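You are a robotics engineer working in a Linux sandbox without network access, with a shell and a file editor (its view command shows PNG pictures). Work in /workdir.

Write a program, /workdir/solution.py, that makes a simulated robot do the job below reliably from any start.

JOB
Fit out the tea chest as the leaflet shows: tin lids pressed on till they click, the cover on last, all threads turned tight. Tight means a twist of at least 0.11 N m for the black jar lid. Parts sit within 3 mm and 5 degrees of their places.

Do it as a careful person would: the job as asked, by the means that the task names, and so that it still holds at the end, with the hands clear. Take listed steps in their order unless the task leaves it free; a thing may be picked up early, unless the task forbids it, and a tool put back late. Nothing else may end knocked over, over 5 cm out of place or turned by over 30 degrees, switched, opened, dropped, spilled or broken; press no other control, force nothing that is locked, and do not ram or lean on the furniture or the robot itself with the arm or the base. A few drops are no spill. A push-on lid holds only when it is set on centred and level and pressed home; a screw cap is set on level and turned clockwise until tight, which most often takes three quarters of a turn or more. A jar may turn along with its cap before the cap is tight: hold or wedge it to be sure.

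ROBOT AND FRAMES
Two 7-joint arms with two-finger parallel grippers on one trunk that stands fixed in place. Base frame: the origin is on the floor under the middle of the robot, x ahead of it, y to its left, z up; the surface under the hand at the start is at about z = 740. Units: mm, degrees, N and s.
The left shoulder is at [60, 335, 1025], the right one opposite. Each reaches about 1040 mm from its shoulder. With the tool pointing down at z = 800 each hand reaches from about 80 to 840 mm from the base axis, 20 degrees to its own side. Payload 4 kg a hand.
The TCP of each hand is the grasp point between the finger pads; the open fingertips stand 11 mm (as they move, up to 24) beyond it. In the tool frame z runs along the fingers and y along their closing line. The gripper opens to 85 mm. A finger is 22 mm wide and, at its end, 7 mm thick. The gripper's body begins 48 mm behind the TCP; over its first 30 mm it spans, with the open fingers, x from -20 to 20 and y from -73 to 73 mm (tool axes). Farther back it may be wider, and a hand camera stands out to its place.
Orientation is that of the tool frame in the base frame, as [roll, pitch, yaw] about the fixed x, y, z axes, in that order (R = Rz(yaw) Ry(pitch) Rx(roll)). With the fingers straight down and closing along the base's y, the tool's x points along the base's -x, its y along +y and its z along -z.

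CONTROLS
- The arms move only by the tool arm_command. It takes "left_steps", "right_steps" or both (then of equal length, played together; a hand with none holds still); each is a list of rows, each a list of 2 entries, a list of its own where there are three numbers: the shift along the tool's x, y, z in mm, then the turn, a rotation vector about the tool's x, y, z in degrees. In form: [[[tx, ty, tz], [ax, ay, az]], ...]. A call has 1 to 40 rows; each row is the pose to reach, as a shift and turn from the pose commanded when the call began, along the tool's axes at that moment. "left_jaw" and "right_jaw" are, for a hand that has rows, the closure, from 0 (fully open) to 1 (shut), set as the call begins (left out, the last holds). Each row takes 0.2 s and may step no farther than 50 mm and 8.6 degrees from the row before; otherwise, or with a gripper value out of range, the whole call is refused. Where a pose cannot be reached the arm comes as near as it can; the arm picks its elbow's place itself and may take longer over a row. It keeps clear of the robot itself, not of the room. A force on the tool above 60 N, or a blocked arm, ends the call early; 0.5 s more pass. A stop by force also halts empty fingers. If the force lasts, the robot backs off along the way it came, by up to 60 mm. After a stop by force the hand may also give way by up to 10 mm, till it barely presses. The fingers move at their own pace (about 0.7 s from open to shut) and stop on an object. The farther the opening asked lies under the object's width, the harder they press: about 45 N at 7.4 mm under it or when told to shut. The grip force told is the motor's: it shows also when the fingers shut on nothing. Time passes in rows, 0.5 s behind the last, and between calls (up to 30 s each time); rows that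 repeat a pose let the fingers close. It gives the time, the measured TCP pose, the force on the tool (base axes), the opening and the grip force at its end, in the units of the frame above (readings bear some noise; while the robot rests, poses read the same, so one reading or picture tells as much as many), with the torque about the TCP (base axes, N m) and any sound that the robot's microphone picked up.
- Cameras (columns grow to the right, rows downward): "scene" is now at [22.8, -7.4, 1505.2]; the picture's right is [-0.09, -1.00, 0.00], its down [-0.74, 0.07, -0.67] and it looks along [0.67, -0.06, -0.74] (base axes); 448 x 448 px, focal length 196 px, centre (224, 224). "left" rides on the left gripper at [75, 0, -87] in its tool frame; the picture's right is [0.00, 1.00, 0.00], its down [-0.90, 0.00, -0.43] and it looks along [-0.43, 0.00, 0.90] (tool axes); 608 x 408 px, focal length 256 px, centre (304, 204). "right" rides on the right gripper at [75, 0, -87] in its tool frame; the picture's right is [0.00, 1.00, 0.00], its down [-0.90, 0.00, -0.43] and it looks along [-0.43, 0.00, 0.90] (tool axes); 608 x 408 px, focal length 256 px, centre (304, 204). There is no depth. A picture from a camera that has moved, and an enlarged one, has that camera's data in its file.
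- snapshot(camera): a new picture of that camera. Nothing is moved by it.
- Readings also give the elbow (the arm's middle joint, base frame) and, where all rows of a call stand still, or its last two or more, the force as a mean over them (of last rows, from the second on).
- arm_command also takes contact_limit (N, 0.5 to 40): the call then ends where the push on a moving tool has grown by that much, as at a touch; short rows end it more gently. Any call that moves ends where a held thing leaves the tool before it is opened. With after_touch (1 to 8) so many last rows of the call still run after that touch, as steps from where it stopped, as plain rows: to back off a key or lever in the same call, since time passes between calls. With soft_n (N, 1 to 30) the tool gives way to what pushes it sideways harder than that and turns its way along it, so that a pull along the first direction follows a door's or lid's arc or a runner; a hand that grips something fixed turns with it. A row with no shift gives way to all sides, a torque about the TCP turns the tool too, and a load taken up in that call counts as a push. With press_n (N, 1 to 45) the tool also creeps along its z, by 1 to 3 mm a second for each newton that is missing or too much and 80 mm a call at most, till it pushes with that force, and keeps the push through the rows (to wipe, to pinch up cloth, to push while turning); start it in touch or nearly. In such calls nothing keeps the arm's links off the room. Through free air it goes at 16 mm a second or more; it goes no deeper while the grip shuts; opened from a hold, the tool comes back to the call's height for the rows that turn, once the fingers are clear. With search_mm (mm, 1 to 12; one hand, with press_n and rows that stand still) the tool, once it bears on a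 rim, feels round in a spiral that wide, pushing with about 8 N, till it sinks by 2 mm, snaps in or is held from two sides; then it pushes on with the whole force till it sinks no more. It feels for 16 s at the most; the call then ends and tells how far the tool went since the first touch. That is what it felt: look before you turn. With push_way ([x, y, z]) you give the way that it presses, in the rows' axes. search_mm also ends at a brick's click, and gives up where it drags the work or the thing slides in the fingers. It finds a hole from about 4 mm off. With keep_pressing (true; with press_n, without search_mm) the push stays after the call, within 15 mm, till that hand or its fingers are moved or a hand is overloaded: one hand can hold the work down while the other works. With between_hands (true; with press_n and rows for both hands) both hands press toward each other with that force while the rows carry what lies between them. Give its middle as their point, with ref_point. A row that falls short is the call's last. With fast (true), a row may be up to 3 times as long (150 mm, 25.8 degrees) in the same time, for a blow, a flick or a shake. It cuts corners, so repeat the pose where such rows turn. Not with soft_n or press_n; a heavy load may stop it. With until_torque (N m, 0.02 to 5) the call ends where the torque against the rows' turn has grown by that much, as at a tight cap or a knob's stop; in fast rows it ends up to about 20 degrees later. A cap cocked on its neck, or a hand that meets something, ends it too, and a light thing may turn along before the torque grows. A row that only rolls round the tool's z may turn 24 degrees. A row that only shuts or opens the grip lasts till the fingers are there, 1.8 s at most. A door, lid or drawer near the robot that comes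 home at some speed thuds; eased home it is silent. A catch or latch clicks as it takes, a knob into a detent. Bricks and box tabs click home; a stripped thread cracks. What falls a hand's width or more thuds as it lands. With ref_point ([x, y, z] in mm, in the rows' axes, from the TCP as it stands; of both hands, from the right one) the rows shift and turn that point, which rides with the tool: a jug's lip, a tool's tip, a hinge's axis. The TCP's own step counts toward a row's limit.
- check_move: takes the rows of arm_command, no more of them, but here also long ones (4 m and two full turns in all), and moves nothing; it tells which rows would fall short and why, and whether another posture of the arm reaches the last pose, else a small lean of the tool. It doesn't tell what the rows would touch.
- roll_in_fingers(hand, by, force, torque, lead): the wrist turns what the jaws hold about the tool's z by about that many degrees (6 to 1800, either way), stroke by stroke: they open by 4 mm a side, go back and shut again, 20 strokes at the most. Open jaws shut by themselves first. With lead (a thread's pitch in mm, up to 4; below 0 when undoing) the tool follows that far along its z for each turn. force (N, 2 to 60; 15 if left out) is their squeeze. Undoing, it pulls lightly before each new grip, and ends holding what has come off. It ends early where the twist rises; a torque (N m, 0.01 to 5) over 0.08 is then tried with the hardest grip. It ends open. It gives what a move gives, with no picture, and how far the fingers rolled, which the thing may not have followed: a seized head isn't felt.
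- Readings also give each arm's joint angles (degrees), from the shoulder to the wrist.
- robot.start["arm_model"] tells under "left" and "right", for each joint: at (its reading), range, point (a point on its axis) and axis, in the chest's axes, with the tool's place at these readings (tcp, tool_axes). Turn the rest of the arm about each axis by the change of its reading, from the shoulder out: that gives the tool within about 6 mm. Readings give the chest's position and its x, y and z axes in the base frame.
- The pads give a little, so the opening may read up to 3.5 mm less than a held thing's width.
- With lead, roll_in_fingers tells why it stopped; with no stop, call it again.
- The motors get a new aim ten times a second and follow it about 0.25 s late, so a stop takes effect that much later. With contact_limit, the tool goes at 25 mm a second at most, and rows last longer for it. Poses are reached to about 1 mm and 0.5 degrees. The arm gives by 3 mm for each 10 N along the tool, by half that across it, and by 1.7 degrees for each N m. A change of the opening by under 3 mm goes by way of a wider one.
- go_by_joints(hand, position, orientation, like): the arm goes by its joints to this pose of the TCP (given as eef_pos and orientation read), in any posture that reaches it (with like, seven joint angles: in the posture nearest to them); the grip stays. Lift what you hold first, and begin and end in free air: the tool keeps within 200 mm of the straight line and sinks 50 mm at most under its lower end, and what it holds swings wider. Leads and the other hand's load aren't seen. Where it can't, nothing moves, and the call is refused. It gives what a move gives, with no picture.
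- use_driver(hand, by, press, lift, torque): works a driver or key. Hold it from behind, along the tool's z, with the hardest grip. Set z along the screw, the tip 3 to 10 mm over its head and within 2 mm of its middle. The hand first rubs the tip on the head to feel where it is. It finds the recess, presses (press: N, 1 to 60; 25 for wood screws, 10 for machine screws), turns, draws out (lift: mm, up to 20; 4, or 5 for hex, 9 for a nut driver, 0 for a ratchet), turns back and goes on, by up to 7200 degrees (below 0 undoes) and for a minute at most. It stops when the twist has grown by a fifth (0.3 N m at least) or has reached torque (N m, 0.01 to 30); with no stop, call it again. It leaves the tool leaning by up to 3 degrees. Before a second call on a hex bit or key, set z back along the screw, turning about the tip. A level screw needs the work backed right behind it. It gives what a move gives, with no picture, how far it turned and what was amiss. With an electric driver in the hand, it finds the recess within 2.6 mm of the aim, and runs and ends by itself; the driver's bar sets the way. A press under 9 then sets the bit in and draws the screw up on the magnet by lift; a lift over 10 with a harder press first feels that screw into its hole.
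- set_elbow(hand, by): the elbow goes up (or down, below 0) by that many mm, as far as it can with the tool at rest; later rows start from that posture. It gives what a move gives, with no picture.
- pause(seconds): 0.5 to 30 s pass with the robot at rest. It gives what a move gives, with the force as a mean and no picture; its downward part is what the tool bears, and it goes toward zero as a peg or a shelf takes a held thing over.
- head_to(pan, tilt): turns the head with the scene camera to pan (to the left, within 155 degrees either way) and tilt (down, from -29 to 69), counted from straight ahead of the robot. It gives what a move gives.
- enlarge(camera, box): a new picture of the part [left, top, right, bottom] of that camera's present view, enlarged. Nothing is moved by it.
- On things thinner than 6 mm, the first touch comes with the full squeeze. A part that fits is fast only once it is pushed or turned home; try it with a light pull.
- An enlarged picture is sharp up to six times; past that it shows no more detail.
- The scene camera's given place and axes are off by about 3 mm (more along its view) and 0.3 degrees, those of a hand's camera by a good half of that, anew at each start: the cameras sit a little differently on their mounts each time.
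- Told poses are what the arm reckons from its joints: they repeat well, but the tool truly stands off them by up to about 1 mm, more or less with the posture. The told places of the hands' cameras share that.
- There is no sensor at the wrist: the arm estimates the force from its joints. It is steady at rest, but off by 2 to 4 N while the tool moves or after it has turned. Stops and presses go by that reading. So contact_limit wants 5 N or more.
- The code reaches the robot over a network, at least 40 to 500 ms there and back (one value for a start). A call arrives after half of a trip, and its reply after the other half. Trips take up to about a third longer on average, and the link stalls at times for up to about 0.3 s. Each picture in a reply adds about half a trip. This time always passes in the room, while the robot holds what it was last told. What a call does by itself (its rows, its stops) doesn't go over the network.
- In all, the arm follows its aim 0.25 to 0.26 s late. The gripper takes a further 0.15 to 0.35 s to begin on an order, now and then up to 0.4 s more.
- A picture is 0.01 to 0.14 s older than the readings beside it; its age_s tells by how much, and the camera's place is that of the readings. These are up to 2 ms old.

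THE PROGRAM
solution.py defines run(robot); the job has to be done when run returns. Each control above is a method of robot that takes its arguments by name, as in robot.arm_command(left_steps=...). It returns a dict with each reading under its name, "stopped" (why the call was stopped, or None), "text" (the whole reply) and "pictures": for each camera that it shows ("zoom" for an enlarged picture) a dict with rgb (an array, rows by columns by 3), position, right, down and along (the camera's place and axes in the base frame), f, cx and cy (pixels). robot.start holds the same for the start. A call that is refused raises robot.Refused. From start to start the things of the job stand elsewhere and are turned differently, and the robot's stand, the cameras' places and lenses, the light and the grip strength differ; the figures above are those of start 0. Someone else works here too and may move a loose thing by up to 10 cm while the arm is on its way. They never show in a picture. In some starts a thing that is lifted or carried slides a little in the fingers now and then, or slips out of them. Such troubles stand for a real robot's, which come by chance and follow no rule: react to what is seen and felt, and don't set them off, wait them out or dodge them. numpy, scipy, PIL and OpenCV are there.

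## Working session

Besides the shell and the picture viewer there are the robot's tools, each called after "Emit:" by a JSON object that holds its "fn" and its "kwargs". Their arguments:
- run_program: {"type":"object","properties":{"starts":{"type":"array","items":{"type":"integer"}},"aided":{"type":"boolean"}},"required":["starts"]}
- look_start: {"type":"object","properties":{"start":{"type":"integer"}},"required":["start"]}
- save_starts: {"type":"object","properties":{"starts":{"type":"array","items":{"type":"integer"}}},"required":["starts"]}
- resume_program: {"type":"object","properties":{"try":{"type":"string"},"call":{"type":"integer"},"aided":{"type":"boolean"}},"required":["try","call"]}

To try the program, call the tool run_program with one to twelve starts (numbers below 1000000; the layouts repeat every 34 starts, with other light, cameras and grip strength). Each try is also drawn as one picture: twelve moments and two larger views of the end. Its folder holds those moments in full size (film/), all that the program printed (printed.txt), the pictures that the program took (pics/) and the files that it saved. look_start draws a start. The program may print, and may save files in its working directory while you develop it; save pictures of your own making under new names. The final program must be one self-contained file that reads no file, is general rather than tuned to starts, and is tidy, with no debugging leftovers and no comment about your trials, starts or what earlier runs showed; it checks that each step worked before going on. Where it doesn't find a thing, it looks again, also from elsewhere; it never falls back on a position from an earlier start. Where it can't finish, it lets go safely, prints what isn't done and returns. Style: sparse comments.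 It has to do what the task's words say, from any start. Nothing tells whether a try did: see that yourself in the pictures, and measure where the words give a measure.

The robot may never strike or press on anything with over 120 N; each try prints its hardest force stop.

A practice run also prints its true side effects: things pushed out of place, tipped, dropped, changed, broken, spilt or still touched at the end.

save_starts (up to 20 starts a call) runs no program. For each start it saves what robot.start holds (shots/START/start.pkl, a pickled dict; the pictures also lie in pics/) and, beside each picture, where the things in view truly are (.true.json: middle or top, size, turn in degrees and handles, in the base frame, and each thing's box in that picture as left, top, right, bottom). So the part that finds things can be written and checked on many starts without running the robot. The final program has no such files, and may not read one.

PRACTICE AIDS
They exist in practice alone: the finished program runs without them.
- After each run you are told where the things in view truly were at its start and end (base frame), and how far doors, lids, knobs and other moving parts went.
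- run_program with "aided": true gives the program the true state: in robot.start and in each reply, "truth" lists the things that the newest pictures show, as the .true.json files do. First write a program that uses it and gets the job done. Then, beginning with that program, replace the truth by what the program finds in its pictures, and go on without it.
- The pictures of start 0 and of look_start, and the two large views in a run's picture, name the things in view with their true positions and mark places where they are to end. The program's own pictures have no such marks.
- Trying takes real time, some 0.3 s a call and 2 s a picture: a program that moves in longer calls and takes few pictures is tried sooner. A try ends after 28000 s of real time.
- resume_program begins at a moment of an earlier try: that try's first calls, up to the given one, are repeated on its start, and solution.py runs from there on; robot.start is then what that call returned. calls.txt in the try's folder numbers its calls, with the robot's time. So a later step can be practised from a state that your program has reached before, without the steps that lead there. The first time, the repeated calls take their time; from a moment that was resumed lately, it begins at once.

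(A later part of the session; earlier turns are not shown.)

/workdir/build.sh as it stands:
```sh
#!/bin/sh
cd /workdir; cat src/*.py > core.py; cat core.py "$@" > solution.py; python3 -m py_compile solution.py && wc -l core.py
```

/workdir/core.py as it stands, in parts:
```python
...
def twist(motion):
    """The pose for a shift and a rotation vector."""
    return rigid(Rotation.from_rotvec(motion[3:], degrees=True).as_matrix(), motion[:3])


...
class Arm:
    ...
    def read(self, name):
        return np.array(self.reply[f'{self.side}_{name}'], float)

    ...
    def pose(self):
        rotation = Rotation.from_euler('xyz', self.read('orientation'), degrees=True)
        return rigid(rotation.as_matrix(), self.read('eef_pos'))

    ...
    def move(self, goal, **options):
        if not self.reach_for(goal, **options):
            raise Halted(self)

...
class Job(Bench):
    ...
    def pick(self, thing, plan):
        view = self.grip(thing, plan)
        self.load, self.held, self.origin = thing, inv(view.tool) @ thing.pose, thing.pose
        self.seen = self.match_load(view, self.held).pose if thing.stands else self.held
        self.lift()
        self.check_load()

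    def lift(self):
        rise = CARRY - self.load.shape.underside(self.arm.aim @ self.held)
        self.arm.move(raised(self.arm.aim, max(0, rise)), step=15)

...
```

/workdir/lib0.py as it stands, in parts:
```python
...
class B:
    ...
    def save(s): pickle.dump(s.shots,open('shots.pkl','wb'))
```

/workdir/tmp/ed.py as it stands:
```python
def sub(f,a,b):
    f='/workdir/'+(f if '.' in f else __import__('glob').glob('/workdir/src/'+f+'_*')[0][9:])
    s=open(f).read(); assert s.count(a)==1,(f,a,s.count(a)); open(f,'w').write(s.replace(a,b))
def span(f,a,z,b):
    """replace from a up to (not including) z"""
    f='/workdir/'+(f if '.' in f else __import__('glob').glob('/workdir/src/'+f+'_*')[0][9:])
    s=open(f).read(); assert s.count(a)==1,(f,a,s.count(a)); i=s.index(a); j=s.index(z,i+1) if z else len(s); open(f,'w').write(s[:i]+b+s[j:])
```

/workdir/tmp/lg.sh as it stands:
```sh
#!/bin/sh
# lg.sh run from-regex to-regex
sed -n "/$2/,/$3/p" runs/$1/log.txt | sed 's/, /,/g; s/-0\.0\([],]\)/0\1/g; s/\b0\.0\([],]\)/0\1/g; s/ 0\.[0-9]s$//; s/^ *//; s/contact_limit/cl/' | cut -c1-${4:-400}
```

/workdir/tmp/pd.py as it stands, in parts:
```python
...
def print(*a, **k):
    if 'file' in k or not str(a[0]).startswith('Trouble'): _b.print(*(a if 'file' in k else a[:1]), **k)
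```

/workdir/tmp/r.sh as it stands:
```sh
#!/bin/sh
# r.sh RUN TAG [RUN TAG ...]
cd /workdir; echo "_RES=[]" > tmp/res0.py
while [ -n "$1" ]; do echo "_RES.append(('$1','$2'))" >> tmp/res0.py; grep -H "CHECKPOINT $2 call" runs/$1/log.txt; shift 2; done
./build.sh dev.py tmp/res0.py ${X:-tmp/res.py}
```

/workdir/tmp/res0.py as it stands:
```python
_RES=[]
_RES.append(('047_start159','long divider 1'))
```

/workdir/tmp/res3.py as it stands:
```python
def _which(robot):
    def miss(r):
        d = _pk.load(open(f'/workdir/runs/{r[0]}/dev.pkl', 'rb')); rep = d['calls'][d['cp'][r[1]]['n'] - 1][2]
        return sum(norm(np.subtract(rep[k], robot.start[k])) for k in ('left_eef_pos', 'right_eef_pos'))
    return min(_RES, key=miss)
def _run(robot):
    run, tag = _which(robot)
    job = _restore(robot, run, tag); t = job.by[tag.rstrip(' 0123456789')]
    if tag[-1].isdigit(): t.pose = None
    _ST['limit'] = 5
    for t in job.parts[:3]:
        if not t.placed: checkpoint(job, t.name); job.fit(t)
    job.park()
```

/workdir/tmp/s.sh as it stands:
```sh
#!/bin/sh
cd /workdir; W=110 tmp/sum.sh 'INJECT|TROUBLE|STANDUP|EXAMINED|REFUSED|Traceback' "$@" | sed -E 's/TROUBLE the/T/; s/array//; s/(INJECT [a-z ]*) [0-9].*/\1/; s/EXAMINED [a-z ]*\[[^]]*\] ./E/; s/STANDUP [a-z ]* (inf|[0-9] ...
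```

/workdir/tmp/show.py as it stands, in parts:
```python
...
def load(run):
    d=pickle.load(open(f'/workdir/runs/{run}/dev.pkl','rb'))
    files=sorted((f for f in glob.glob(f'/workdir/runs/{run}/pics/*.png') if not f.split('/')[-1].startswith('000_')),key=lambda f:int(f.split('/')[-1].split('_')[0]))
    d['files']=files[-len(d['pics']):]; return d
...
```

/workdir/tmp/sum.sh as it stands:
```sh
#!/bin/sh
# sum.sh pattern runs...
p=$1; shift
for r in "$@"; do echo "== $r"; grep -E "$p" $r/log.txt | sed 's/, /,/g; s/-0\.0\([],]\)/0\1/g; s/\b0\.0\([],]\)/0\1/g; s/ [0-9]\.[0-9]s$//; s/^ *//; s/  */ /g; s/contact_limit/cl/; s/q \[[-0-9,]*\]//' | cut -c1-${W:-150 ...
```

Emit:
{"fn": "run_program", "kwargs": {"starts": [0,1,2,3,4,5,6,7,8,9], "aided": true}}

```text
start 0: the program ran to its end; ended at 566 s after 245 calls; force stops 0; side effects: none; picture: runs/050_start0/film.png
truly, at the start (base frame, mm): tea chest middle [553.0, 33.0, 764.0], turned -170.0 degrees; long divider middle [555.0, 240.0, 767.0], turned -79.0 degrees; short divider middle [514.0, 232.0, 767.0], turned -79.0 degrees; short divider middle [472.0, 224.0, 767.0], turned -79.0 degrees; green tea tin middle [548.0, -240.0, 770.0], turned -38.0 degrees; red tea tin middle [666.0, -448.0, 770.0], turned -82.0 degrees; blue tea tin middle [444.0, -568.0, 770.0], turned -2.0 degrees; yellow tea tin middle [738.0, -32.0, 770.0], turned 173.0 degrees; honey jar middle [660.0, -188.0, 770.0], turned 66.0 degrees; drip cup middle [606.0, 494.0, 765.0], turned -166.0 degrees; strainer basket middle [615.0, 405.0, 762.0], turned -80.0 degrees; chest cover middle [780.0, 214.0, 774.0], turned 110.0 degrees; green tin lid middle [437.0, -147.0, 747.0], turned -105.0 degrees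; red tin lid middle [535.0, -355.0, 747.0], turned 54.0 degrees; blue tin lid middle [670.0, -304.0, 747.0], turned 28.0 degrees; yellow tin lid middle [446.0, -388.0, 747.0], turned -19.0 degrees
truly, at the end (base frame, mm): tea chest middle [553.0, 33.0, 764.0], turned -170.0 degrees; long divider middle [554.0, 33.0, 769.0], turned -170.0 degrees; short divider middle [584.0, 38.0, 769.0], turned -79.0 degrees; short divider middle [523.0, 28.0, 769.0], turned 100.0 degrees; green tea tin middle [548.0, -240.0, 770.0], turned -38.0 degrees; red tea tin middle [666.0, -448.0, 770.0], turned -82.0 degrees; blue tea tin middle [444.0, -568.0, 770.0], turned -2.0 degrees; yellow tea tin middle [738.0, -32.0, 770.0], turned 173.0 degrees; honey jar middle [660.0, -188.0, 770.0], turned 66.0 degrees; drip cup middle [606.0, 494.0, 765.0], turned -166.0 degrees; strainer basket middle [615.0, 405.0, 762.0], turned -80.0 degrees; chest cover middle [780.0, 214.0, 774.0], turned 110.0 degrees; green tin lid middle [437.0, -147.0, 747.0], turned -105.0 degrees; red tin lid middle [535.0, -355.0, 747.0], turned 54.0 degrees; blue tin lid middle [670.0, -304.0, 747.0], turned 28.0 degrees; yellow tin lid middle [446.0, -388.0, 747.0], turned -19.0 degrees

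start 1: the program ran to its end; ended at 400 s after 187 calls; force stops 0; side effects: none; picture: runs/050_start1/film.png
truly, at the start (base frame, mm): tea chest middle [571.0, -76.0, 764.0], turned -94.0 degrees; long divider middle [576.0, 155.0, 767.0], turned -84.0 degrees; short divider middle [535.0, 151.0, 767.0], turned -84.0 degrees; short divider middle [493.0, 146.0, 767.0], turned -84.0 degrees; green tea tin middle [652.0, -250.0, 770.0], turned 160.0 degrees; red tea tin middle [714.0, -353.0, 770.0], turned -173.0 degrees; blue tea tin middle [460.0, -467.0, 770.0], turned -86.0 degrees; yellow tea tin middle [729.0, -137.0, 770.0], turned -174.0 degrees; honey jar middle [463.0, -231.0, 770.0], turned 82.0 degrees; drip cup middle [824.0, 270.0, 765.0], turned 135.0 degrees; strainer basket middle [624.0, 365.0, 762.0], turned -70.0 degrees; chest cover middle [797.0, 77.0, 774.0], turned 161.0 degrees; green tin lid middle [545.0, -527.0, 747.0], turned -49.0 degrees; red tin lid middle [515.0, -347.0, 747.0], turned 148.0 degrees; blue tin lid middle [698.0, -567.0, 747.0], turned 74.0 degrees; yellow tin lid middle [576.0, -671.0, 747.0], turned 51.0 degrees
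truly, at the end (base frame, mm): tea chest middle [571.0, -76.0, 764.0], turned -94.0 degrees; long divider middle [571.0, -76.0, 769.0], turned -94.0 degrees; short divider middle [573.0, -45.0, 769.0], turned -5.0 degrees; short divider middle [569.0, -107.0, 769.0], turned -5.0 degrees; green tea tin middle [652.0, -250.0, 770.0], turned 160.0 degrees; red tea tin middle [714.0, -353.0, 770.0], turned -173.0 degrees; blue tea tin middle [460.0, -467.0, 770.0], turned -86.0 degrees; yellow tea tin middle [729.0, -137.0, 770.0], turned -174.0 degrees; honey jar middle [463.0, -231.0, 770.0], turned 82.0 degrees; drip cup middle [824.0, 270.0, 765.0], turned 135.0 degrees; strainer basket middle [624.0, 365.0, 762.0], turned -70.0 degrees; chest cover middle [797.0, 77.0, 774.0], turned 161.0 degrees; green tin lid middle [545.0, -527.0, 747.0], turned -49.0 degrees; red tin lid middle [515.0, -347.0, 747.0], turned 148.0 degrees; blue tin lid middle [698.0, -567.0, 747.0], turned 74.0 degrees; yellow tin lid middle [576.0, -671.0, 747.0], turned 51.0 degrees

start 2: the program ran to its end; ended at 670 s after 254 calls; force stops 0; side effects: none; picture: runs/050_start2/film.png
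truly, at the start (base frame, mm): tea chest middle [717.0, 47.0, 764.0], turned -90.0 degrees; long divider middle [791.0, 282.0, 767.0], turned -118.0 degrees; short divider middle [754.0, 302.0, 767.0], turned -118.0 degrees; short divider middle [717.0, 321.0, 767.0], turned -118.0 degrees; green tea tin middle [852.0, 54.0, 770.0], turned 31.0 degrees; red tea tin middle [535.0, 48.0, 770.0], turned 4.0 degrees; blue tea tin middle [513.0, -65.0, 770.0], turned -44.0 degrees; yellow tea tin middle [649.0, -128.0, 770.0], turned -37.0 degrees; honey jar middle [797.0, -233.0, 770.0], turned 157.0 degrees; drip cup middle [622.0, 429.0, 765.0], turned -118.0 degrees; strainer basket middle [741.0, 522.0, 762.0], turned 73.0 degrees; chest cover middle [953.0, 263.0, 774.0], turned 99.0 degrees; green tin lid middle [625.0, -388.0, 747.0], turned 78.0 degrees; red tin lid middle [484.0, -454.0, 747.0], turned 158.0 degrees; blue tin lid middle [725.0, -110.0, 747.0], turned 1.0 degrees; yellow tin lid middle [522.0, -160.0, 747.0], turned -106.0 degrees
truly, at the end (base frame, mm): tea chest middle [717.0, 47.0, 764.0], turned -90.0 degrees; long divider middle [718.0, 47.0, 769.0], turned 90.0 degrees; short divider middle [717.0, 17.0, 769.0], turned 0.0 degrees; short divider middle [718.0, 79.0, 769.0], turned 180.0 degrees; green tea tin middle [852.0, 54.0, 770.0], turned 31.0 degrees; red tea tin middle [535.0, 48.0, 770.0], turned 4.0 degrees; blue tea tin middle [513.0, -65.0, 770.0], turned -44.0 degrees; yellow tea tin middle [649.0, -128.0, 770.0], turned -37.0 degrees; honey jar middle [797.0, -233.0, 770.0], turned 157.0 degrees; drip cup middle [622.0, 429.0, 765.0], turned -118.0 degrees; strainer basket middle [741.0, 522.0, 762.0], turned 73.0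 degrees; chest cover middle [953.0, 263.0, 774.0], turned 99.0 degrees; green tin lid middle [625.0, -388.0, 747.0], turned 78.0 degrees; red tin lid middle [484.0, -454.0, 747.0], turned 158.0 degrees; blue tin lid middle [725.0, -110.0, 747.0], turned 1.0 degrees; yellow tin lid middle [522.0, -160.0, 747.0], turned -106.0 degrees

start 3: the program ran to its end; ended at 514 s after 230 calls; force stops 0; side effects: none; picture: runs/050_start3/film.png
truly, at the start (base frame, mm): tea chest middle [696.0, 61.0, 764.0], turned -93.0 degrees; long divider middle [727.0, 276.0, 767.0], turned -102.0 degrees; short divider middle [686.0, 285.0, 767.0], turned -102.0 degrees; short divider middle [645.0, 294.0, 767.0], turned -102.0 degrees; green tea tin middle [834.0, 21.0, 770.0], turned 46.0 degrees; red tea tin middle [559.0, 42.0, 770.0], turned -12.0 degrees; blue tea tin middle [852.0, -100.0, 770.0], turned -54.0 degrees; yellow tea tin middle [631.0, -166.0, 770.0], turned -127.0 degrees; honey jar middle [525.0, -133.0, 770.0], turned 10.0 degrees; drip cup middle [623.0, 495.0, 765.0], turned 83.0 degrees; strainer basket middle [731.0, 430.0, 762.0], turned -125.0 degrees; chest cover middle [910.0, 382.0, 774.0], turned 143.0 degrees; green tin lid middle [527.0, -238.0, 747.0], turned 55.0 degrees; red tin lid middle [731.0, -401.0, 747.0], turned -131.0 degrees; blue tin lid middle [530.0, -339.0, 747.0], turned 94.0 degrees; black jar lid middle [749.0, -95.0, 747.0], turned -39.0 degrees
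truly, at the end (base frame, mm): tea chest middle [696.0, 61.0, 764.0], turned -93.0 degrees; long divider middle [696.0, 61.0, 769.0], turned -93.0 degrees; short divider middle [698.0, 92.0, 769.0], turned -3.0 degrees; short divider middle [695.0, 30.0, 769.0], turned -3.0 degrees; green tea tin middle [834.0, 21.0, 770.0], turned 46.0 degrees; red tea tin middle [559.0, 42.0, 770.0], turned -12.0 degrees; blue tea tin middle [852.0, -100.0, 770.0], turned -54.0 degrees; yellow tea tin middle [631.0, -166.0, 770.0], turned -127.0 degrees; honey jar middle [525.0, -133.0, 770.0], turned 10.0 degrees; drip cup middle [623.0, 495.0, 765.0], turned 83.0 degrees; strainer basket middle [731.0, 430.0, 762.0], turned -125.0 degrees; chest cover middle [910.0, 382.0, 774.0], turned 143.0 degrees; green tin lid middle [527.0, -238.0, 747.0], turned 55.0 degrees; red tin lid middle [731.0, -401.0, 747.0], turned -131.0 degrees; blue tin lid middle [530.0, -339.0, 747.0], turned 94.0 degrees; yellow tin lid middle [746.0, -502.0, 747.0], turned 69.0 degrees

start 4: the program ran to its end; ended at 777 s after 307 calls; force stops 0; side effects: none; picture: runs/050_start4/film.png
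truly, at the start (base frame, mm): tea chest middle [572.0, 83.0, 764.0], turned -88.0 degrees; long divider middle [577.0, 291.0, 767.0], turned -111.0 degrees; short divider middle [538.0, 306.0, 767.0], turned -111.0 degrees; short divider middle [499.0, 321.0, 767.0], turned -111.0 degrees; green tea tin middle [514.0, -273.0, 770.0], turned 50.0 degrees; red tea tin middle [710.0, -83.0, 770.0], turned 165.0 degrees; blue tea tin middle [785.0, -250.0, 770.0], turned -112.0 degrees; yellow tea tin middle [588.0, -149.0, 770.0], turned 116.0 degrees; honey jar middle [464.0, -179.0, 770.0], turned 143.0 degrees; drip cup middle [610.0, 468.0, 765.0], turned 92.0 degrees; strainer basket middle [700.0, 329.0, 762.0], turned -63.0 degrees; chest cover middle [904.0, 188.0, 774.0], turned -23.0 degrees; green tin lid middle [645.0, -400.0, 747.0], turned 43.0 degrees; red tin lid middle [693.0, -165.0, 747.0], turned 0.0 degrees; blue tin lid middle [673.0, -241.0, 747.0], turned 154.0 degrees; yellow tin lid middle [544.0, -488.0, 747.0], turned -176.0 degrees
truly, at the end (base frame, mm): tea chest middle [572.0, 83.0, 764.0], turned -88.0 degrees; long divider middle [572.0, 83.0, 769.0], turned -88.0 degrees; short divider middle [571.0, 114.0, 769.0], turned 2.0 degrees; short divider middle [573.0, 52.0, 769.0], turned 2.0 degrees; green tea tin middle [514.0, -273.0, 770.0], turned 50.0 degrees; red tea tin middle [710.0, -83.0, 770.0], turned 165.0 degrees; blue tea tin middle [785.0, -250.0, 770.0], turned -112.0 degrees; yellow tea tin middle [588.0, -149.0, 770.0], turned 116.0 degrees; honey jar middle [464.0, -179.0, 770.0], turned 143.0 degrees; drip cup middle [610.0, 468.0, 765.0], turned 92.0 degrees; strainer basket middle [700.0, 329.0, 762.0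], turned -63.0 degrees; chest cover middle [904.0, 188.0, 774.0], turned -23.0 degrees; green tin lid middle [645.0, -400.0, 747.0], turned 43.0 degrees; red tin lid middle [693.0, -165.0, 747.0], turned 0.0 degrees; blue tin lid middle [673.0, -241.0, 747.0], turned 154.0 degrees; yellow tin lid middle [544.0, -488.0, 747.0], turned -176.0 degrees

start 5: the program ran to its end; ended at 473 s after 222 calls; force stops 0; side effects: none; picture: runs/050_start5/film.png
truly, at the start (base frame, mm): tea chest middle [600.0, 1.0, 764.0], turned -88.0 degrees; long divider middle [637.0, 257.0, 767.0], turned -67.0 degrees; short divider middle [598.0, 241.0, 767.0], turned -67.0 degrees; short divider middle [560.0, 225.0, 767.0], turned -67.0 degrees; green tea tin middle [405.0, -287.0, 770.0], turned -91.0 degrees; red tea tin middle [445.0, -78.0, 770.0], turned 69.0 degrees; blue tea tin middle [577.0, -202.0, 770.0], turned -73.0 degrees; yellow tea tin middle [428.0, 51.0, 770.0], turned 117.0 degrees; honey jar middle [776.0, 67.0, 770.0], turned 43.0 degrees; drip cup middle [617.0, 455.0, 765.0], turned -122.0 degrees; strainer basket middle [509.0, 425.0, 762.0], turned -162.0 degrees; chest cover middle [812.0, 265.0, 774.0], turned 54.0 degrees; green tin lid middle [378.0, -167.0, 747.0], turned 136.0 degrees; red tin lid middle [631.0, -415.0, 747.0], turned -112.0 degrees; blue tin lid middle [778.0, -493.0, 747.0], turned 148.0 degrees; yellow tin lid middle [645.0, -517.0, 747.0], turned 120.0 degrees
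truly, at the end (base frame, mm): tea chest middle [600.0, 1.0, 764.0], turned -88.0 degrees; long divider middle [600.0, 1.0, 769.0], turned -88.0 degrees; short divider middle [600.0, -30.0, 769.0], turned -178.0 degrees; short divider middle [599.0, 32.0, 769.0], turned 2.0 degrees; green tea tin middle [405.0, -287.0, 770.0], turned -91.0 degrees; red tea tin middle [445.0, -78.0, 770.0], turned 69.0 degrees; blue tea tin middle [577.0, -202.0, 770.0], turned -73.0 degrees; yellow tea tin middle [428.0, 51.0, 770.0], turned 117.0 degrees; honey jar middle [776.0, 67.0, 770.0], turned 43.0 degrees; drip cup middle [617.0, 455.0, 765.0], turned -122.0 degrees; strainer basket middle [509.0, 425.0, 762.0], turned -162.0 degrees; chest cover middle [812.0, 265.0, 774.0], turned 54.0 degrees; green tin lid middle [378.0, -167.0, 747.0], turned 136.0 degrees; red tin lid middle [631.0, -415.0, 747.0], turned -112.0 degrees; blue tin lid middle [778.0, -493.0, 747.0], turned 148.0 degrees; yellow tin lid middle [645.0, -517.0, 747.0], turned 120.0 degrees

start 6: the program ran to its end; ended at 399 s after 195 calls; force stops 0; side effects: none; picture: runs/050_start6/film.png
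truly, at the start (base frame, mm): tea chest middle [593.0, -12.0, 764.0], turned -15.0 degrees; long divider middle [612.0, 219.0, 767.0], turned -52.0 degrees; short divider middle [578.0, 193.0, 767.0], turned -52.0 degrees; short divider middle [545.0, 167.0, 767.0], turned -52.0 degrees; green tea tin middle [480.0, -354.0, 770.0], turned 135.0 degrees; red tea tin middle [631.0, -214.0, 770.0], turned 127.0 degrees; blue tea tin middle [706.0, -306.0, 770.0], turned 81.0 degrees; yellow tea tin middle [460.0, -155.0, 770.0], turned -19.0 degrees; honey jar middle [689.0, -433.0, 770.0], turned 5.0 degrees; drip cup middle [624.0, 437.0, 765.0], turned 51.0 degrees; strainer basket middle [825.0, 302.0, 762.0], turned 103.0 degrees; chest cover middle [869.0, 123.0, 774.0], turned 59.0 degrees; green tin lid middle [595.0, -521.0, 747.0], turned -100.0 degrees; red tin lid middle [369.0, -364.0, 747.0], turned -61.0 degrees; blue tin lid middle [750.0, -214.0, 747.0], turned 10.0 degrees; yellow tin lid middle [820.0, -536.0, 747.0], turned -5.0 degrees
truly, at the end (base frame, mm): tea chest middle [593.0, -12.0, 764.0], turned -15.0 degrees; long divider middle [593.0, -12.0, 769.0], turned -15.0 degrees; short divider middle [623.0, -20.0, 769.0], turned -105.0 degrees; short divider middle [563.0, -3.0, 769.0], turned -105.0 degrees; green tea tin middle [480.0, -354.0, 770.0], turned 135.0 degrees; red tea tin middle [631.0, -214.0, 770.0], turned 127.0 degrees; blue tea tin middle [706.0, -306.0, 770.0], turned 81.0 degrees; yellow tea tin middle [460.0, -155.0, 770.0], turned -19.0 degrees; honey jar middle [689.0, -433.0, 770.0], turned 5.0 degrees; drip cup middle [624.0, 437.0, 765.0], turned 51.0 degrees; strainer basket middle [825.0, 302.0, 762.0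], turned 103.0 degrees; chest cover middle [869.0, 123.0, 774.0], turned 59.0 degrees; green tin lid middle [595.0, -521.0, 747.0], turned -100.0 degrees; red tin lid middle [369.0, -364.0, 747.0], turned -61.0 degrees; blue tin lid middle [750.0, -214.0, 747.0], turned 10.0 degrees; yellow tin lid middle [820.0, -536.0, 747.0], turned -5.0 degrees

start 7: the program ran to its end; ended at 1750 s after 655 calls; force stops 0; side effects: none; picture: runs/050_start7/film.png
truly, at the start (base frame, mm): tea chest middle [652.0, -54.0, 764.0], turned 179.0 degrees; long divider middle [616.0, 301.0, 767.0], turned -76.0 degrees; short divider middle [575.0, 291.0, 767.0], turned -76.0 degrees; short divider middle [534.0, 280.0, 767.0], turned -76.0 degrees; green tea tin middle [558.0, -213.0, 770.0], turned 83.0 degrees; red tea tin middle [504.0, -349.0, 770.0], turned -162.0 degrees; blue tea tin middle [662.0, -419.0, 770.0], turned 140.0 degrees; yellow tea tin middle [690.0, -206.0, 770.0], turned -179.0 degrees; honey jar middle [630.0, -299.0, 770.0], turned 37.0 degrees; drip cup middle [487.0, 149.0, 765.0], turned 15.0 degrees; strainer basket middle [732.0, 377.0, 762.0], turned 42.0 degrees; chest cover middle [796.0, 224.0, 774.0], turned 17.0 degrees; green tin lid middle [502.0, 21.0, 747.0], turned 98.0 degrees; red tin lid middle [582.0, -403.0, 747.0], turned 89.0 degrees; blue tin lid middle [468.0, -263.0, 747.0], turned 49.0 degrees; yellow tin lid middle [472.0, -522.0, 747.0], turned 52.0 degrees
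truly, at the end (base frame, mm): tea chest middle [652.0, -54.0, 764.0], turned 179.0 degrees; long divider middle [652.0, -54.0, 769.0], turned -1.0 degrees; short divider middle [682.0, -55.0, 769.0], turned -91.0 degrees; short divider middle [620.0, -53.0, 769.0], turned 88.0 degrees; green tea tin middle [558.0, -213.0, 770.0], turned 83.0 degrees; red tea tin middle [504.0, -349.0, 770.0], turned -162.0 degrees; blue tea tin middle [662.0, -419.0, 770.0], turned 140.0 degrees; yellow tea tin middle [690.0, -206.0, 770.0], turned -179.0 degrees; honey jar middle [630.0, -299.0, 770.0], turned 37.0 degrees; drip cup middle [487.0, 149.0, 765.0], turned 15.0 degrees; strainer basket middle [732.0, 377.0, 762.0], turned 42.0 degrees; chest cover middle [796.0, 224.0, 774.0], turned 17.0 degrees; green tin lid middle [502.0, 21.0, 747.0], turned 98.0 degrees; red tin lid middle [582.0, -403.0, 747.0], turned 89.0 degrees; blue tin lid middle [468.0, -263.0, 747.0], turned 49.0 degrees; yellow tin lid middle [472.0, -522.0, 747.0], turned 52.0 degrees

start 8: the program ran to its end; ended at 742 s after 304 calls; force stops 0; side effects: none; picture: runs/050_start8/film.png
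truly, at the start (base frame, mm): tea chest middle [652.0, 88.0, 764.0], turned 91.0 degrees; long divider middle [719.0, 333.0, 767.0], turned -96.0 degrees; short divider middle [677.0, 337.0, 767.0], turned -96.0 degrees; short divider middle [635.0, 342.0, 767.0], turned -96.0 degrees; green tea tin middle [775.0, -318.0, 770.0], turned -83.0 degrees; red tea tin middle [428.0, -254.0, 770.0], turned -26.0 degrees; blue tea tin middle [784.0, -37.0, 770.0], turned 142.0 degrees; yellow tea tin middle [481.0, 33.0, 770.0], turned 160.0 degrees; honey jar middle [708.0, -120.0, 770.0], turned -92.0 degrees; drip cup middle [460.0, 267.0, 765.0], turned -86.0 degrees; strainer basket middle [652.0, 468.0, 762.0], turned 71.0 degrees; chest cover middle [887.0, 199.0, 774.0], turned 170.0 degrees; green tin lid middle [555.0, -278.0, 747.0], turned -71.0 degrees; red tin lid middle [436.0, -85.0, 747.0], turned 134.0 degrees; blue tin lid middle [678.0, -497.0, 747.0], turned -117.0 degrees; yellow tin lid middle [572.0, -421.0, 747.0], turned -71.0 degrees
truly, at the end (base frame, mm): tea chest middle [652.0, 88.0, 764.0], turned 91.0 degrees; long divider middle [652.0, 89.0, 769.0], turned -89.0 degrees; short divider middle [653.0, 57.0, 769.0], turned -179.0 degrees; short divider middle [651.0, 119.0, 769.0], turned 1.0 degrees; green tea tin middle [775.0, -318.0, 770.0], turned -83.0 degrees; red tea tin middle [428.0, -254.0, 770.0], turned -26.0 degrees; blue tea tin middle [784.0, -37.0, 770.0], turned 142.0 degrees; yellow tea tin middle [481.0, 33.0, 770.0], turned 160.0 degrees; honey jar middle [708.0, -120.0, 770.0], turned -92.0 degrees; drip cup middle [460.0, 267.0, 765.0], turned -86.0 degrees; strainer basket middle [652.0, 468.0, 762.0],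 turned 71.0 degrees; chest cover middle [887.0, 199.0, 774.0], turned 170.0 degrees; green tin lid middle [555.0, -278.0, 747.0], turned -71.0 degrees; red tin lid middle [436.0, -85.0, 747.0], turned 134.0 degrees; blue tin lid middle [678.0, -497.0, 747.0], turned -117.0 degrees; yellow tin lid middle [572.0, -421.0, 747.0], turned -71.0 degrees

start 9: the program ran to its end; ended at 588 s after 271 calls; force stops 0; side effects: none; picture: runs/050_start9/film.png
truly, at the start (base frame, mm): tea chest middle [658.0, 16.0, 764.0], turned -88.0 degrees; long divider middle [644.0, 253.0, 767.0], turned -73.0 degrees; short divider middle [604.0, 241.0, 767.0], turned -73.0 degrees; short divider middle [564.0, 229.0, 767.0], turned -73.0 degrees; green tea tin middle [776.0, -212.0, 770.0], turned -90.0 degrees; red tea tin middle [786.0, -340.0, 770.0], turned 10.0 degrees; blue tea tin middle [514.0, -354.0, 770.0], turned -147.0 degrees; yellow tea tin middle [541.0, -100.0, 770.0], turned -3.0 degrees; honey jar middle [806.0, 16.0, 770.0], turned -152.0 degrees; drip cup middle [579.0, 450.0, 765.0], turned 3.0 degrees; strainer basket middle [871.0, 364.0, 762.0], turned -167.0 degrees; chest cover middle [931.0, 150.0, 774.0], turned -87.0 degrees; green tin lid middle [649.0, -337.0, 747.0], turned -150.0 degrees; red tin lid middle [608.0, -458.0, 747.0], turned -164.0 degrees; blue tin lid middle [487.0, -223.0, 747.0], turned 179.0 degrees; yellow tin lid middle [711.0, -458.0, 747.0], turned 70.0 degrees
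truly, at the end (base frame, mm): tea chest middle [658.0, 16.0, 764.0], turned -88.0 degrees; long divider middle [658.0, 16.0, 769.0], turned -88.0 degrees; short divider middle [659.0, -15.0, 769.0], turned -177.0 degrees; short divider middle [656.0, 46.0, 769.0], turned 2.0 degrees; green tea tin middle [776.0, -212.0, 770.0], turned -90.0 degrees; red tea tin middle [786.0, -340.0, 770.0], turned 10.0 degrees; blue tea tin middle [514.0, -354.0, 770.0], turned -147.0 degrees; yellow tea tin middle [541.0, -100.0, 770.0], turned -3.0 degrees; honey jar middle [806.0, 16.0, 770.0], turned -152.0 degrees; drip cup middle [579.0, 450.0, 765.0], turned 3.0 degrees; strainer basket middle [871.0, 364.0, 762.0], turned -167.0 degrees; chest cover middle [931.0, 150.0, 774.0], turned -87.0 degrees; green tin lid middle [649.0, -337.0, 747.0], turned -150.0 degrees; red tin lid middle [608.0, -458.0, 747.0], turned -164.0 degrees; blue tin lid middle [487.0, -223.0, 747.0], turned 179.0 degrees; yellow tin lid middle [711.0, -458.0, 747.0], turned 70.0 degrees
```

```bash
cd /workdir; C=900 tmp/s.sh runs/050_* | sed 's/ short divider//g; s/ divider//g; s/E 0 0 False/-/g; s/ | - | -/ |--/g'; grep -h -B2 LOWERED runs/047_*/log.txt | python3 -c "
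import sys,collections,re
c=collections.Counter(); F=collections.defaultdict(list)
for b in sys.stdin.read().split('--\n'):
    L=b.strip().split('\n'); n=L[-1].split('[')[0].replace('LOWERED','').strip().split()[-1]
    c[n,'TOUCH' in b]+=1
print(sorted(c.items()))"
```

```text
== runs/050_start0
INJECT long | E 0.76 933 [552,167,805],1 | U 6 3 50.9 | E 0.84 996 [404,384,758],1
INJECT left | E 0.92 561 [513,231,765],0
INJECT right | E 0.64 588 [491 ,223,759],91 | U 50 26.4 | E 0.82 678 [368,137,757],2
== runs/050_start1
INJECT long | - | E 0.79 858 [576,155,765],1
INJECT left | E 0.86 539 [534,151,766],1
INJECT right | E 0.87 539 [492,147 ,766],1
== runs/050_start2
INJECT long | E 0.76 840 [791,282,767 ],0
INJECT left | E 0.83 373 [743,308 ,761],89 | U inf
INJECT right |-- |-- | - | T right was not found | E 0 588 [743,308 ,761],87 | U 45 26.4 | E 0.81 678 [500,161,760],2
== runs/050_start3
INJECT long | - | E 0.73 890 [728,276 ,767],1
INJECT left | E 0 503 [687,284,767],1
INJECT right | E 0.73 498 [665,120,791],90 | U 38 26.4 | E 0.75 678 [506,145,758],1
== runs/050_start4
INJECT long | E 0.69 860 [573,294,769],19 | U 28 38 50.9 | E 0.85 958 [386 ,108,759],2
INJECT left | E 0.62 588 [582,256,760],100 | U 32 18.9 | REFUSED go_by_joints it found no way there; nothing moved | E 0.74 498 [582,256,760],98 | U 34 46.1 | E 0.85 656 [409,132,758],0
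INJECT right | E 0.82 547 [491,325,767],17 | U 24 34 50.9 | E 0.84 656 [410,131,759],1
== runs/050_start5
INJECT long | E 0.75 839 [635,256,767],3
INJECT left | E 0.83 498 [601, 33,792],88 | U 32 26.4 | E 0.76 678 [456,161,759],1
INJECT right | E 0.91 538 [597,239,767],0
== runs/050_start6
INJECT long | - | E 0.82 882 [612,219,765],1
INJECT left | E 0 539 [545,168,766],1
INJECT right | E 0.91 540 [578,193,766 ],1
== runs/050_start7
INJECT long | E 0.63 885 [609,299,769 ],20 | U 28 39 50.9 | E 0 958 [362, 66,777 ],0 | U 1 0 50.9 | E 0.82 919 [361, 66,776],2 | U 1 0 50.9 | E 0.55 941 [361, 82,776],0 | T right arm did not get through stopped in row 7 right hand: the held thing left the tool; the co | E 0.88 790 [361, 66,776],1 | U 13 10 50.9 | E 0.81 885 [417,-91,759],1 | T right arm did not get through stopped in row 14 right hand: the held thing left the tool; the c | E 0.63 824 [604,-77,781],85 | U 25 46.1 | REFUSED go_by_joints it found no way there; nothing moved | E 0.72 868 [604,-77,781],85 | U 45 46.1 | REFUSED go_by_joints it found no way there; nothing moved | E 0.71 867 [605,-77,781],84 | U 66 46.1 | E 0.76 984 [ 433,-120, 760],3 | T right arm did not get through stopped in row 20 right hand: the held thing left the tool; the c | E 0.76 704 [608,-81 ,781],84 | U 26 46.1 | E 0.82 958 [ 433,-120, 759]
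INJECT left |--
INJECT right | E 0.75 498 [297, 59,761],87 | U 13 27.8 | T fingers met something over the right | E 0.71 588 [298 , 59,762 ],91 | U 11 27.8 | E 0.82 656 [391, 84 ,776],0 | U 2 0 50.9 | E 0.81 678 [392, 83,776],2 | U 3 0 50.9 | E 0.78 678 [391, 84,776],1
== runs/050_start8
INJECT long |-- | E 0.79 873 [717,333,766],0
INJECT left | E 0.73 474 [661,310,760],92 | U 24 27.7 | E 0.64 656 [475,157,760],18 | U 20 19 50.9 | E 0.81 656 [482,156,759],1
INJECT right | E 0.73 492 [652 ,100,792],88 | U 42 46.1 | E 0.74 656 [481,157,758],1
== runs/050_start9
INJECT long | E 0.74 868 [663,246,760],91 | U 31 26.4 | E 0.81 989 [459,107,759],2
INJECT left | E 0.82 543 [566,229,767],11 | U 17 25 50.9 | E 0.84 656 [488,107,758],0
INJECT right | E 0.89 541 [605,241,766],10 | U 16 23 50.9 | E 0.82 678 [487,107,758],2

[(('cover', True), 11), (('cup', True), 11), (('divider', False), 1), (('divider', True), 32), (('jar', True), 11), (('lid', False), 25), (('lid', True), 30), (('strainer', False), 1), (('strainer', True), 10), (('tin', True), 44)]
```

```bash
cd /workdir && ls runs/050_start7/film; grep FOUND runs/050_start7/log.txt | head -17 | tr '\n' ' '; python3 - <<'E'
from PIL import Image
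import glob
f=sorted(glob.glob('/workdir/runs/050_start7/film/*.png'))
W=Image.new('RGB',(1200,800))
for k,i in enumerate((0,5,6,9)):
    W.paste(Image.open(f[i]).convert('RGB').crop((170,110,470,310)).resize((600,400),Image.LANCZOS),(k%2*600,k//2*400))
W.save('/workdir/tmp/m.png')
E
grep -B4 "left the tool" runs/050_start7/log.txt | grep -v TROUBLE | cut -c1-140
```

```text
00_0s.png
01_42s.png
02_117s.png
03_198s.png
04_331s.png
05_519s.png
06_727s.png
07_1061s.png
08_1186s.png
09_1346s.png
10_1572s.png
11_1750s.png
FOUND [655. -53.] -2 0.96 FOUND [622. 303.] 104 0.87 FOUND [539. 283.] 104 0.93 FOUND [581. 293.] 103 0.92 FOUND [491. 152.] 0 0.92 FOUND [ 693. -204.] 0 0.88 FOUND [ 666. -418.] 0 0.85 FOUND [ 507. -347.] 0 0.76 FOUND [ 562. -213.] 0 0.92 FOUND [ 474. -521.] 0 0.92 FOUND [ 471. -262.] 0 0.95 FOUND [ 586. -403.] 0 0.9 FOUND [505.  22.] 0 0.96 FOUND [800. 224.] 16 0.95 FOUND [738. 380.] 0 0.83 FOUND [ 631. -297.] 23 0.69 FOUND [ 719. -318.] 0 0.66   #124 t341.9 r  9 {'contact_limit': 8} [361.2, 65.8, 801.1] F [0.4, -0.2, 1.0] w 21.5 0.0 q [-5, 94, 4, 43, -146]
    fit27 p60 long divider d [0.08, -0.22, 0.69, -0.0, 0.0, 0.02] at [361.3, 65.7, 757.9] -89.4 share 0.97 n 248  0.1s
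  #126 t343.7 r  1 {'jaw': 1.0} [361.3, 66.0, 801.6] F [1.2, -0.5, 0.4] w 8.0 27.4 q [-5, 94, 4, 43, -146]
    fit28 p61 long divider d [0.35, -0.29, 0.64, -0.0, 0.0, 0.06] at [361.0, 65.6, 757.8] -89.4 share 0.91 n 224  0.1s
  #128 t346.3 r  7  [361.6, 65.6, 864.5] F [0.7, 0.6, -0.9] w 0.0 22.2 q [-6, 91, 4, 52, -146] stopped in row 7 (right hand): the held thing
--
    fit39 p88 long divider HELD d [0.31, 0.0, -0.54, -0.0, -0.27, 0.01] at [415.7, -90.3, 740.5] -119.4 share 0.92 n 226  0.1s
  #181 t506.6 r  8  [415.6, -91.1, 873.2] F [-1.0, -1.1, -1.9] w 8.0 28.3 q [-28, 104, 19, 49, 8]
    fit40 p89 long divider HELD d [0.02, -0.02, 0.04, -0.0, -0.01, -0.02] at [415.9, -90.7, 828.8] -119.4 share 0.85 n 221  0.1s
    fit41 p89 long divider HELD d [0.02, -0.02, 0.04, -0.0, -0.01, -0.02] at [415.9, -90.7, 828.8] -119.4 share 0.85 n 221  0.1s
  #183 t510.8 r  14  [650.9, -53.7, 871.6] F [0.1, -1.7, -0.1] w 0.0 22.0 q [-11, 48, 9, 75, -30] stopped in row 14 (right hand): the held t
--
    fit83 p157 long divider d [0.19, -0.07, 0.65, -0.0, -0.0, 0.22] at [434.3, -119.7, 740.7] 119.9 share 0.90 n 224  0.1s
    fit84 p157 long divider HELD d [0.3, 0.01, -0.64, -0.0, 0.09, -0.0] at [434.3, -119.7, 740.6] 119.9 share 0.93 n 212  0.1s
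  #331 t934.1 r  8  [433.7, -120.1, 873.2] F [-1.8, -0.1, -2.5] w 8.0 27.9 q [-34, 103, 23, 50, 68]
    fit85 p158 long divider HELD d [-0.01, -0.02, 0.03, -0.0, -0.06, -0.07] at [433.6, -119.7, 829.4] 119.9 share 0.92 n 210  0.1s
  #333 t939.4 r  21  [649.9, -54.3, 871.4] F [0.2, 1.2, 0.2] w 0.0 23.1 q [0, 48, 0, 75, -25] stopped in row 20 (right hand): the held thing
```

View /workdir/tmp/m.png

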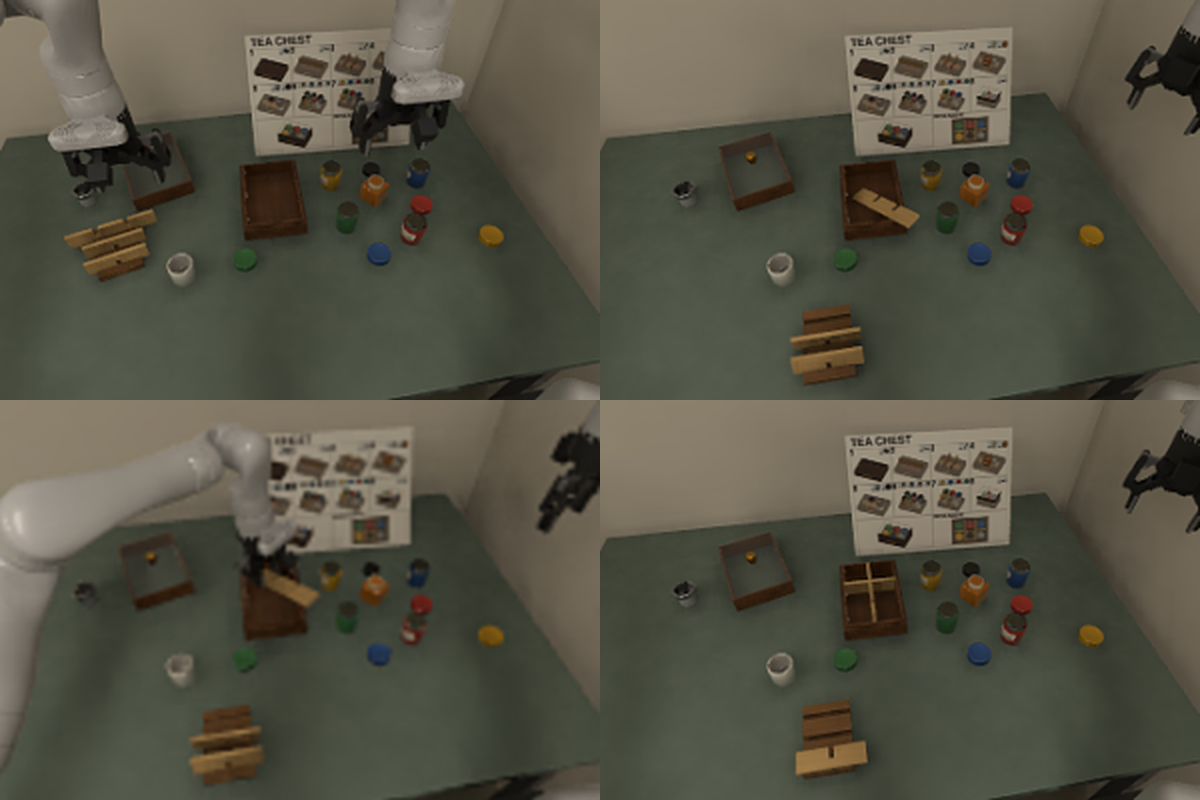

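```bash
cd /workdir && python3 - <<'E'
import pickle
d=pickle.load(open('runs/050_start7/dev.pkl','rb'))
for n in (182,187,332,337):
    for k in range(n-1,n+8):
        r=d['calls'][k][2]
        t=[(x['centre'],x['yaw'],x['tilt']) for x in (r.get('truth') or []) if 'long' in x['name']] if isinstance(r,dict) and d['calls'][k][0] in('snapshot','enlarge') else []
        if t: print(k+1,t); break
for n in (183,333): print(d['calls'][n-1][2].get('heard'))
E
grep -c "left the tool" runs/*_start7/log.txt runs/*_start41/log.txt 2>/dev/null | tr '\n' ' '; echo; grep -h "^  #.*the held thing left" runs/0[3-5]*/log.txt | sed -E 's/.* ([lr]) +([0-9]+) .*stopped in row ([0-9]+).*/\3of\2/' | cut -c1-8 | sort | uniq -c | sort -rn | head -20 | tr '\n' ' '
cd tmp && python3 - <<'E'
from ed import *
sub('h','''if thing.stands else self.held
        self.lift()
''','''if thing.stands else self.held
        slant = math.degrees(math.atan2(*thing.pose[2, 1:3]))
        if thing.shape.foot and 3 < abs(slant) < 35:    # a leaning divider would jam in the rack and lift it
            self.arm.move(thing.pose @ twist([0, 0, 2, -slant, 0, 0]) @ inv(self.held), step=5)
        self.lift()
''')
E
cd ..; sed -i 's/job.parts\[:3\]/job.parts[:_N]/; 1i _N=1' tmp/res3.py; X=tmp/res3.py tmp/r.sh 050_start7 'long divider 1'; sed -n '/^def rested/,/^$/p' src/*.py
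```

```text
182 [([416.0, -91.0, 847.0], -120.0, 0)]
187 [([604.0, -77.0, 781.0], -143.0, 86)]
332 [([434.0, -120.0, 848.0], 120.0, 0)]
337 [([609.0, -81.0, 780.0], 21.0, 86)]
None
None
runs/009_start7/log.txt:0 runs/015_start7/log.txt:0 runs/018_start7/log.txt:1 runs/050_start7/log.txt:6 runs/020_start41/log.txt:0 runs/021_start41/log.txt:0 
      9 8of8       2 13of17       2 10of16       1 7of7       1 4of8       1 20of21       1 14of17       1 14of14       1 13of20       1 11of17       1 11of15       1 11of14       1 10of22       1   #260 t       1   #106 t runs/050_start7/log.txt:CHECKPOINT long divider 1 call 26
1970 core.py
def rested(shape, pose):
    """The pose put right where it is nearly upright, or nearly on the table."""
    if tilt(pose) < 4:
        pose = frame(*apply(pose, shape.middle) - shape.middle, heading(pose))
    for level in (TABLE, TABLE + shape.foot):
        if shape.underside(pose) < level + 4:
            return raised(pose, level - shape.underside(pose))
    return pose
```

Emit:
{"fn": "resume_program", "kwargs": {"try": "050_start7", "call": 26}}

```text
start 7: the program ran to its end; ended at 522 s after 183 calls; force stops 0; side effects: none; picture: runs/051_start7/film.png
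truly, at the start (base frame, mm): tea chest middle [652.0, -54.0, 764.0], turned 179.0 degrees; long divider middle [616.0, 301.0, 767.0], turned -76.0 degrees; short divider middle [575.0, 291.0, 767.0], turned -76.0 degrees; short divider middle [534.0, 280.0, 767.0], turned -76.0 degrees; green tea tin middle [558.0, -213.0, 770.0], turned 83.0 degrees; red tea tin middle [504.0, -349.0, 770.0], turned -162.0 degrees; blue tea tin middle [662.0, -419.0, 770.0], turned 140.0 degrees; yellow tea tin middle [690.0, -206.0, 770.0], turned -179.0 degrees; honey jar middle [630.0, -299.0, 770.0], turned 37.0 degrees; drip cup middle [487.0, 149.0, 765.0], turned 15.0 degrees; strainer basket middle [732.0, 377.0, 762.0], turned 42.0 degrees; chest cover middle [796.0, 224.0, 774.0], turned 17.0 degrees; green tin lid middle [502.0, 21.0, 747.0], turned 98.0 degrees; red tin lid middle [582.0, -403.0, 747.0], turned 89.0 degrees; blue tin lid middle [468.0, -263.0, 747.0], turned 49.0 degrees; yellow tin lid middle [472.0, -522.0, 747.0], turned 52.0 degrees
truly, at the end (base frame, mm): tea chest middle [652.0, -54.0, 764.0], turned 179.0 degrees; long divider middle [652.0, -54.0, 769.0], turned -1.0 degrees; short divider middle [564.0, 288.0, 767.0], turned -76.0 degrees; short divider middle [524.0, 278.0, 767.0], turned -76.0 degrees; green tea tin middle [558.0, -213.0, 770.0], turned 83.0 degrees; red tea tin middle [504.0, -349.0, 770.0], turned -162.0 degrees; blue tea tin middle [662.0, -419.0, 770.0], turned 140.0 degrees; yellow tea tin middle [690.0, -206.0, 770.0], turned -179.0 degrees; honey jar middle [630.0, -299.0, 770.0], turned 37.0 degrees; drip cup middle [487.0, 149.0, 765.0], turned 15.0 degrees; strainer basket middle [732.0, 377.0, 762.0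], turned 42.0 degrees; chest cover middle [796.0, 224.0, 774.0], turned 17.0 degrees; green tin lid middle [502.0, 21.0, 747.0], turned 98.0 degrees; red tin lid middle [582.0, -403.0, 747.0], turned 89.0 degrees; blue tin lid middle [468.0, -263.0, 747.0], turned 49.0 degrees; yellow tin lid middle [472.0, -522.0, 747.0], turned 52.0 degrees
Trouble with the long divider: the right arm did not get through (stopped in row 7 (right hand): the held thing left the tool; the commanded pose is now the measured one).
Trouble with the long divider: the long divider does not go in.
```

```bash
cd /workdir && tmp/lg.sh 051_start7 'STANDUP' 'EXAMINED' 120 | head -12; tmp/s.sh runs/051_start7; grep -E "LOWERED|SLID" runs/051_start7/log.txt; tmp/lg.sh 051_start7 'CHECKPOINT long divider 1' 'LOWERED' 130 | tail -18; python3 tmp/show.py 051_start7 1 2 >/dev/null; python3 -c "
from PIL import Image
i=Image.open('/workdir/tmp/m.png'); print(i.size); i.thumbnail((1100,500)); i.save('/workdir/tmp/m.png')"
```

```text
STANDUP long divider 26.4 36.3 50.9
PLAN long divider 26.4 left 18
#44 t112.9 l  14 {'jaw': 0.74} [615.1,316.2,865.3] F [0.7,1.6,-0.7] w 22.5 0.1 q [24,52,-21,91,-92]
fit1 p13 long divider d [14.34,-0.1,1.31,0,0,0] at [604.3,298.1,750.7] -76.3 share 0.72 n 150 
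#46 t115.0 l  4  [618.2,300.1,835.2] F [-0.6,2.1,0.7] w 22.5 0.1 q [23,53,-22,89,-92]
#47 t117.9 l  11 {'cl': 8} [617.7,300.5,791.0] F [0.4,0.6,-0.1] w 22.5 0.1 q [23,55,-23,84,-92]
fit2 p14 long divider d [-1.33,-0.22,-1.62,0,0,-0.04] at [603.5,298.6,747.7] -76.4 share 0.88 n 252 
#49 t119.5 l  2  [617.5,302.6,791.8] F [-0.3,1.2,-1.2] w 22.5 0.1 q [23,55,-23,83,-92]
#50 t120.8 l  1 {'jaw': 1.0} [617.6,302.7,791.7] F [-0.4,0.4,0] w 8.0 27.8 q [23,55,-23,83,-92]
fit3 p15 long divider d [1.9,0.55,0.58,0,0,-0.12] at [604.9,297.8,749.9] -76.5 share 0.93 n 231 
#52 t123.4 l  6  [605.5,298.8,796.5] F [0.8,-0.7,-0.6] w 8.0 27.6 q [25,85,-23,51,-88]
#53 t125.7 l  8  [605.0,298.6,873.6] F [1.2,-0.2,-1.1] w 8.0 27.5 q [27,80,-20,61,-91]

== runs/051_start7 | E 0.56 765 [606,313,769],18 | U 26 36 50.9 | E 0 950 [362, 73,759],1 | T right arm did not get through stopped in row 7 right hand: the held thing left the tool; the co | E 0 0 False | E 0 0 False | E 0 0 False | T long divider does not go in | E 0.71 988 [363, 58,760],2

SLID long divider [-1.3  0.1  1.7  0.  -1.  -0. ]
SLID long divider [-4.   0.   7.1 -0.   2.5  0.1]
LOWERED long divider [ 0.4  0.5 20.2  0.1 -0.2  0.3]
SLID long divider [  0.5   0.1  -0.9   0.  -10.9  -0.1]
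LOWERED long divider [ 0.7 -0.8 20.  -0.1  0.  -0.2]
SLID long divider [ 2.  -0.  -2.   0.  -9.8 -0. ]
SLID long divider [-0.5  0.   1.3 -0.  -2.6  0.1]
LOWERED long divider [ 0.1  0.4 19.7  0.3  0.1  0.2]
SLID long divider [-4.8 -0.1  0.1  0.  -4.2 -0. ]
LOWERED long divider [ 0.1 -1.  21.6  0.   0.1 -0.1]
SLID long divider [ 1.8  0.1  1.9  0.  -3.1 -0.1]
LOWERED long divider [ 0.3 -0.2 -0.1 -0.   0.   0. ]
#124 t353.3 r  8  [362.1,58.6,872.7] F [0.2,-1.5,-1.2] w 8.0 27.9 q [0,92,0,53,-141]
fit16 p52 long divider HELD d [-1.26,0.06,1.65,0,-1.02,-0.01] at [362.2,61.8,823.6] 91.2 share 0.79 n 229 
fit17 p52 long divider HELD d [-5.34,0.09,4.13,0,-0.19,-0.01] at [362.1,65.4,821.1] 91.2 share 0.87 n 232 
fit18 p52 long divider HELD d [-3.48,0.07,1.95,0,-10.7,-0.04] at [362.2,62.8,823.3] 91.3 share 0.81 n 243 
fit19 p52 long divider HELD d [-5.34,0.08,2.4,0,9.72,0.01] at [362.1,66.6,822.9] 91.2 share 0.84 n 216 
fit20 p52 long divider HELD d [3.56,0.15,1.01,0.03,-6.32,0.48] at [362.3,46.9,825.4] 90.7 share 0.42 n 254 BAD
fit21 p52 long divider HELD d [-2.6,0.21,-2.52,0.03,9.92,-0.38] at [361.8,70.2,829.0] 91.7 share 0.56 n 179 
SLID long divider [-1.3  0.1  1.7  0.  -1.  -0. ]
#126 t358.4 r  17  [651.0,-52.8,872.8] F [-0.4,-1.8,-1.3] w 8.0 27.8 q [-20,49,17,75,-35]
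fit22 p53 long divider HELD d [-1.08,0.02,3.29,0,1.48,0.01] at [648.9,-52.5,820.8] 178.6 share 0.82 n 229 
fit23 p53 long divider HELD d [-4.04,0.05,7.13,0,2.53,0.05] at [646.6,-52.5,816.9] 178.6 share 0.93 n 243 
SLID long divider [-4.   0.   7.1 -0.   2.5  0.1]
fit24 p54 tea chest d [-0.58,0.57,0.5,0,0,0.03] at [651.2,-54.1,740.5] 178.9 share 0.86 n 600 
#129 t361.2 r  5  [657.1,-54.5,851.3] F [0,-1.9,0.6] w 8.0 27.6 q [-20,45,17,77,-33]
fit25 p55 tea chest d [-0.38,-0.1,0.44,0,0,-0.01] at [651.4,-54.0,740.4] 178.9 share 0.86 n 567 
#131 t362.8 r  2  [656.2,-54.5,844.9] F [-0.1,-0.1,0.6] w 8.0 28.0 q [-20,46,17,76,-33]
#132 t365.8 r  19 {'cl': 8} [656.4,-54.6,823.1] F [-0.5,-1.5,1.4] w 8.0 27.4 q [-19,47,17,74,-33] TOUCH
LOWERED long divider [ 0.4  0.5 20.2  0.1 -0.2  0.3]
(1216, 408)
```

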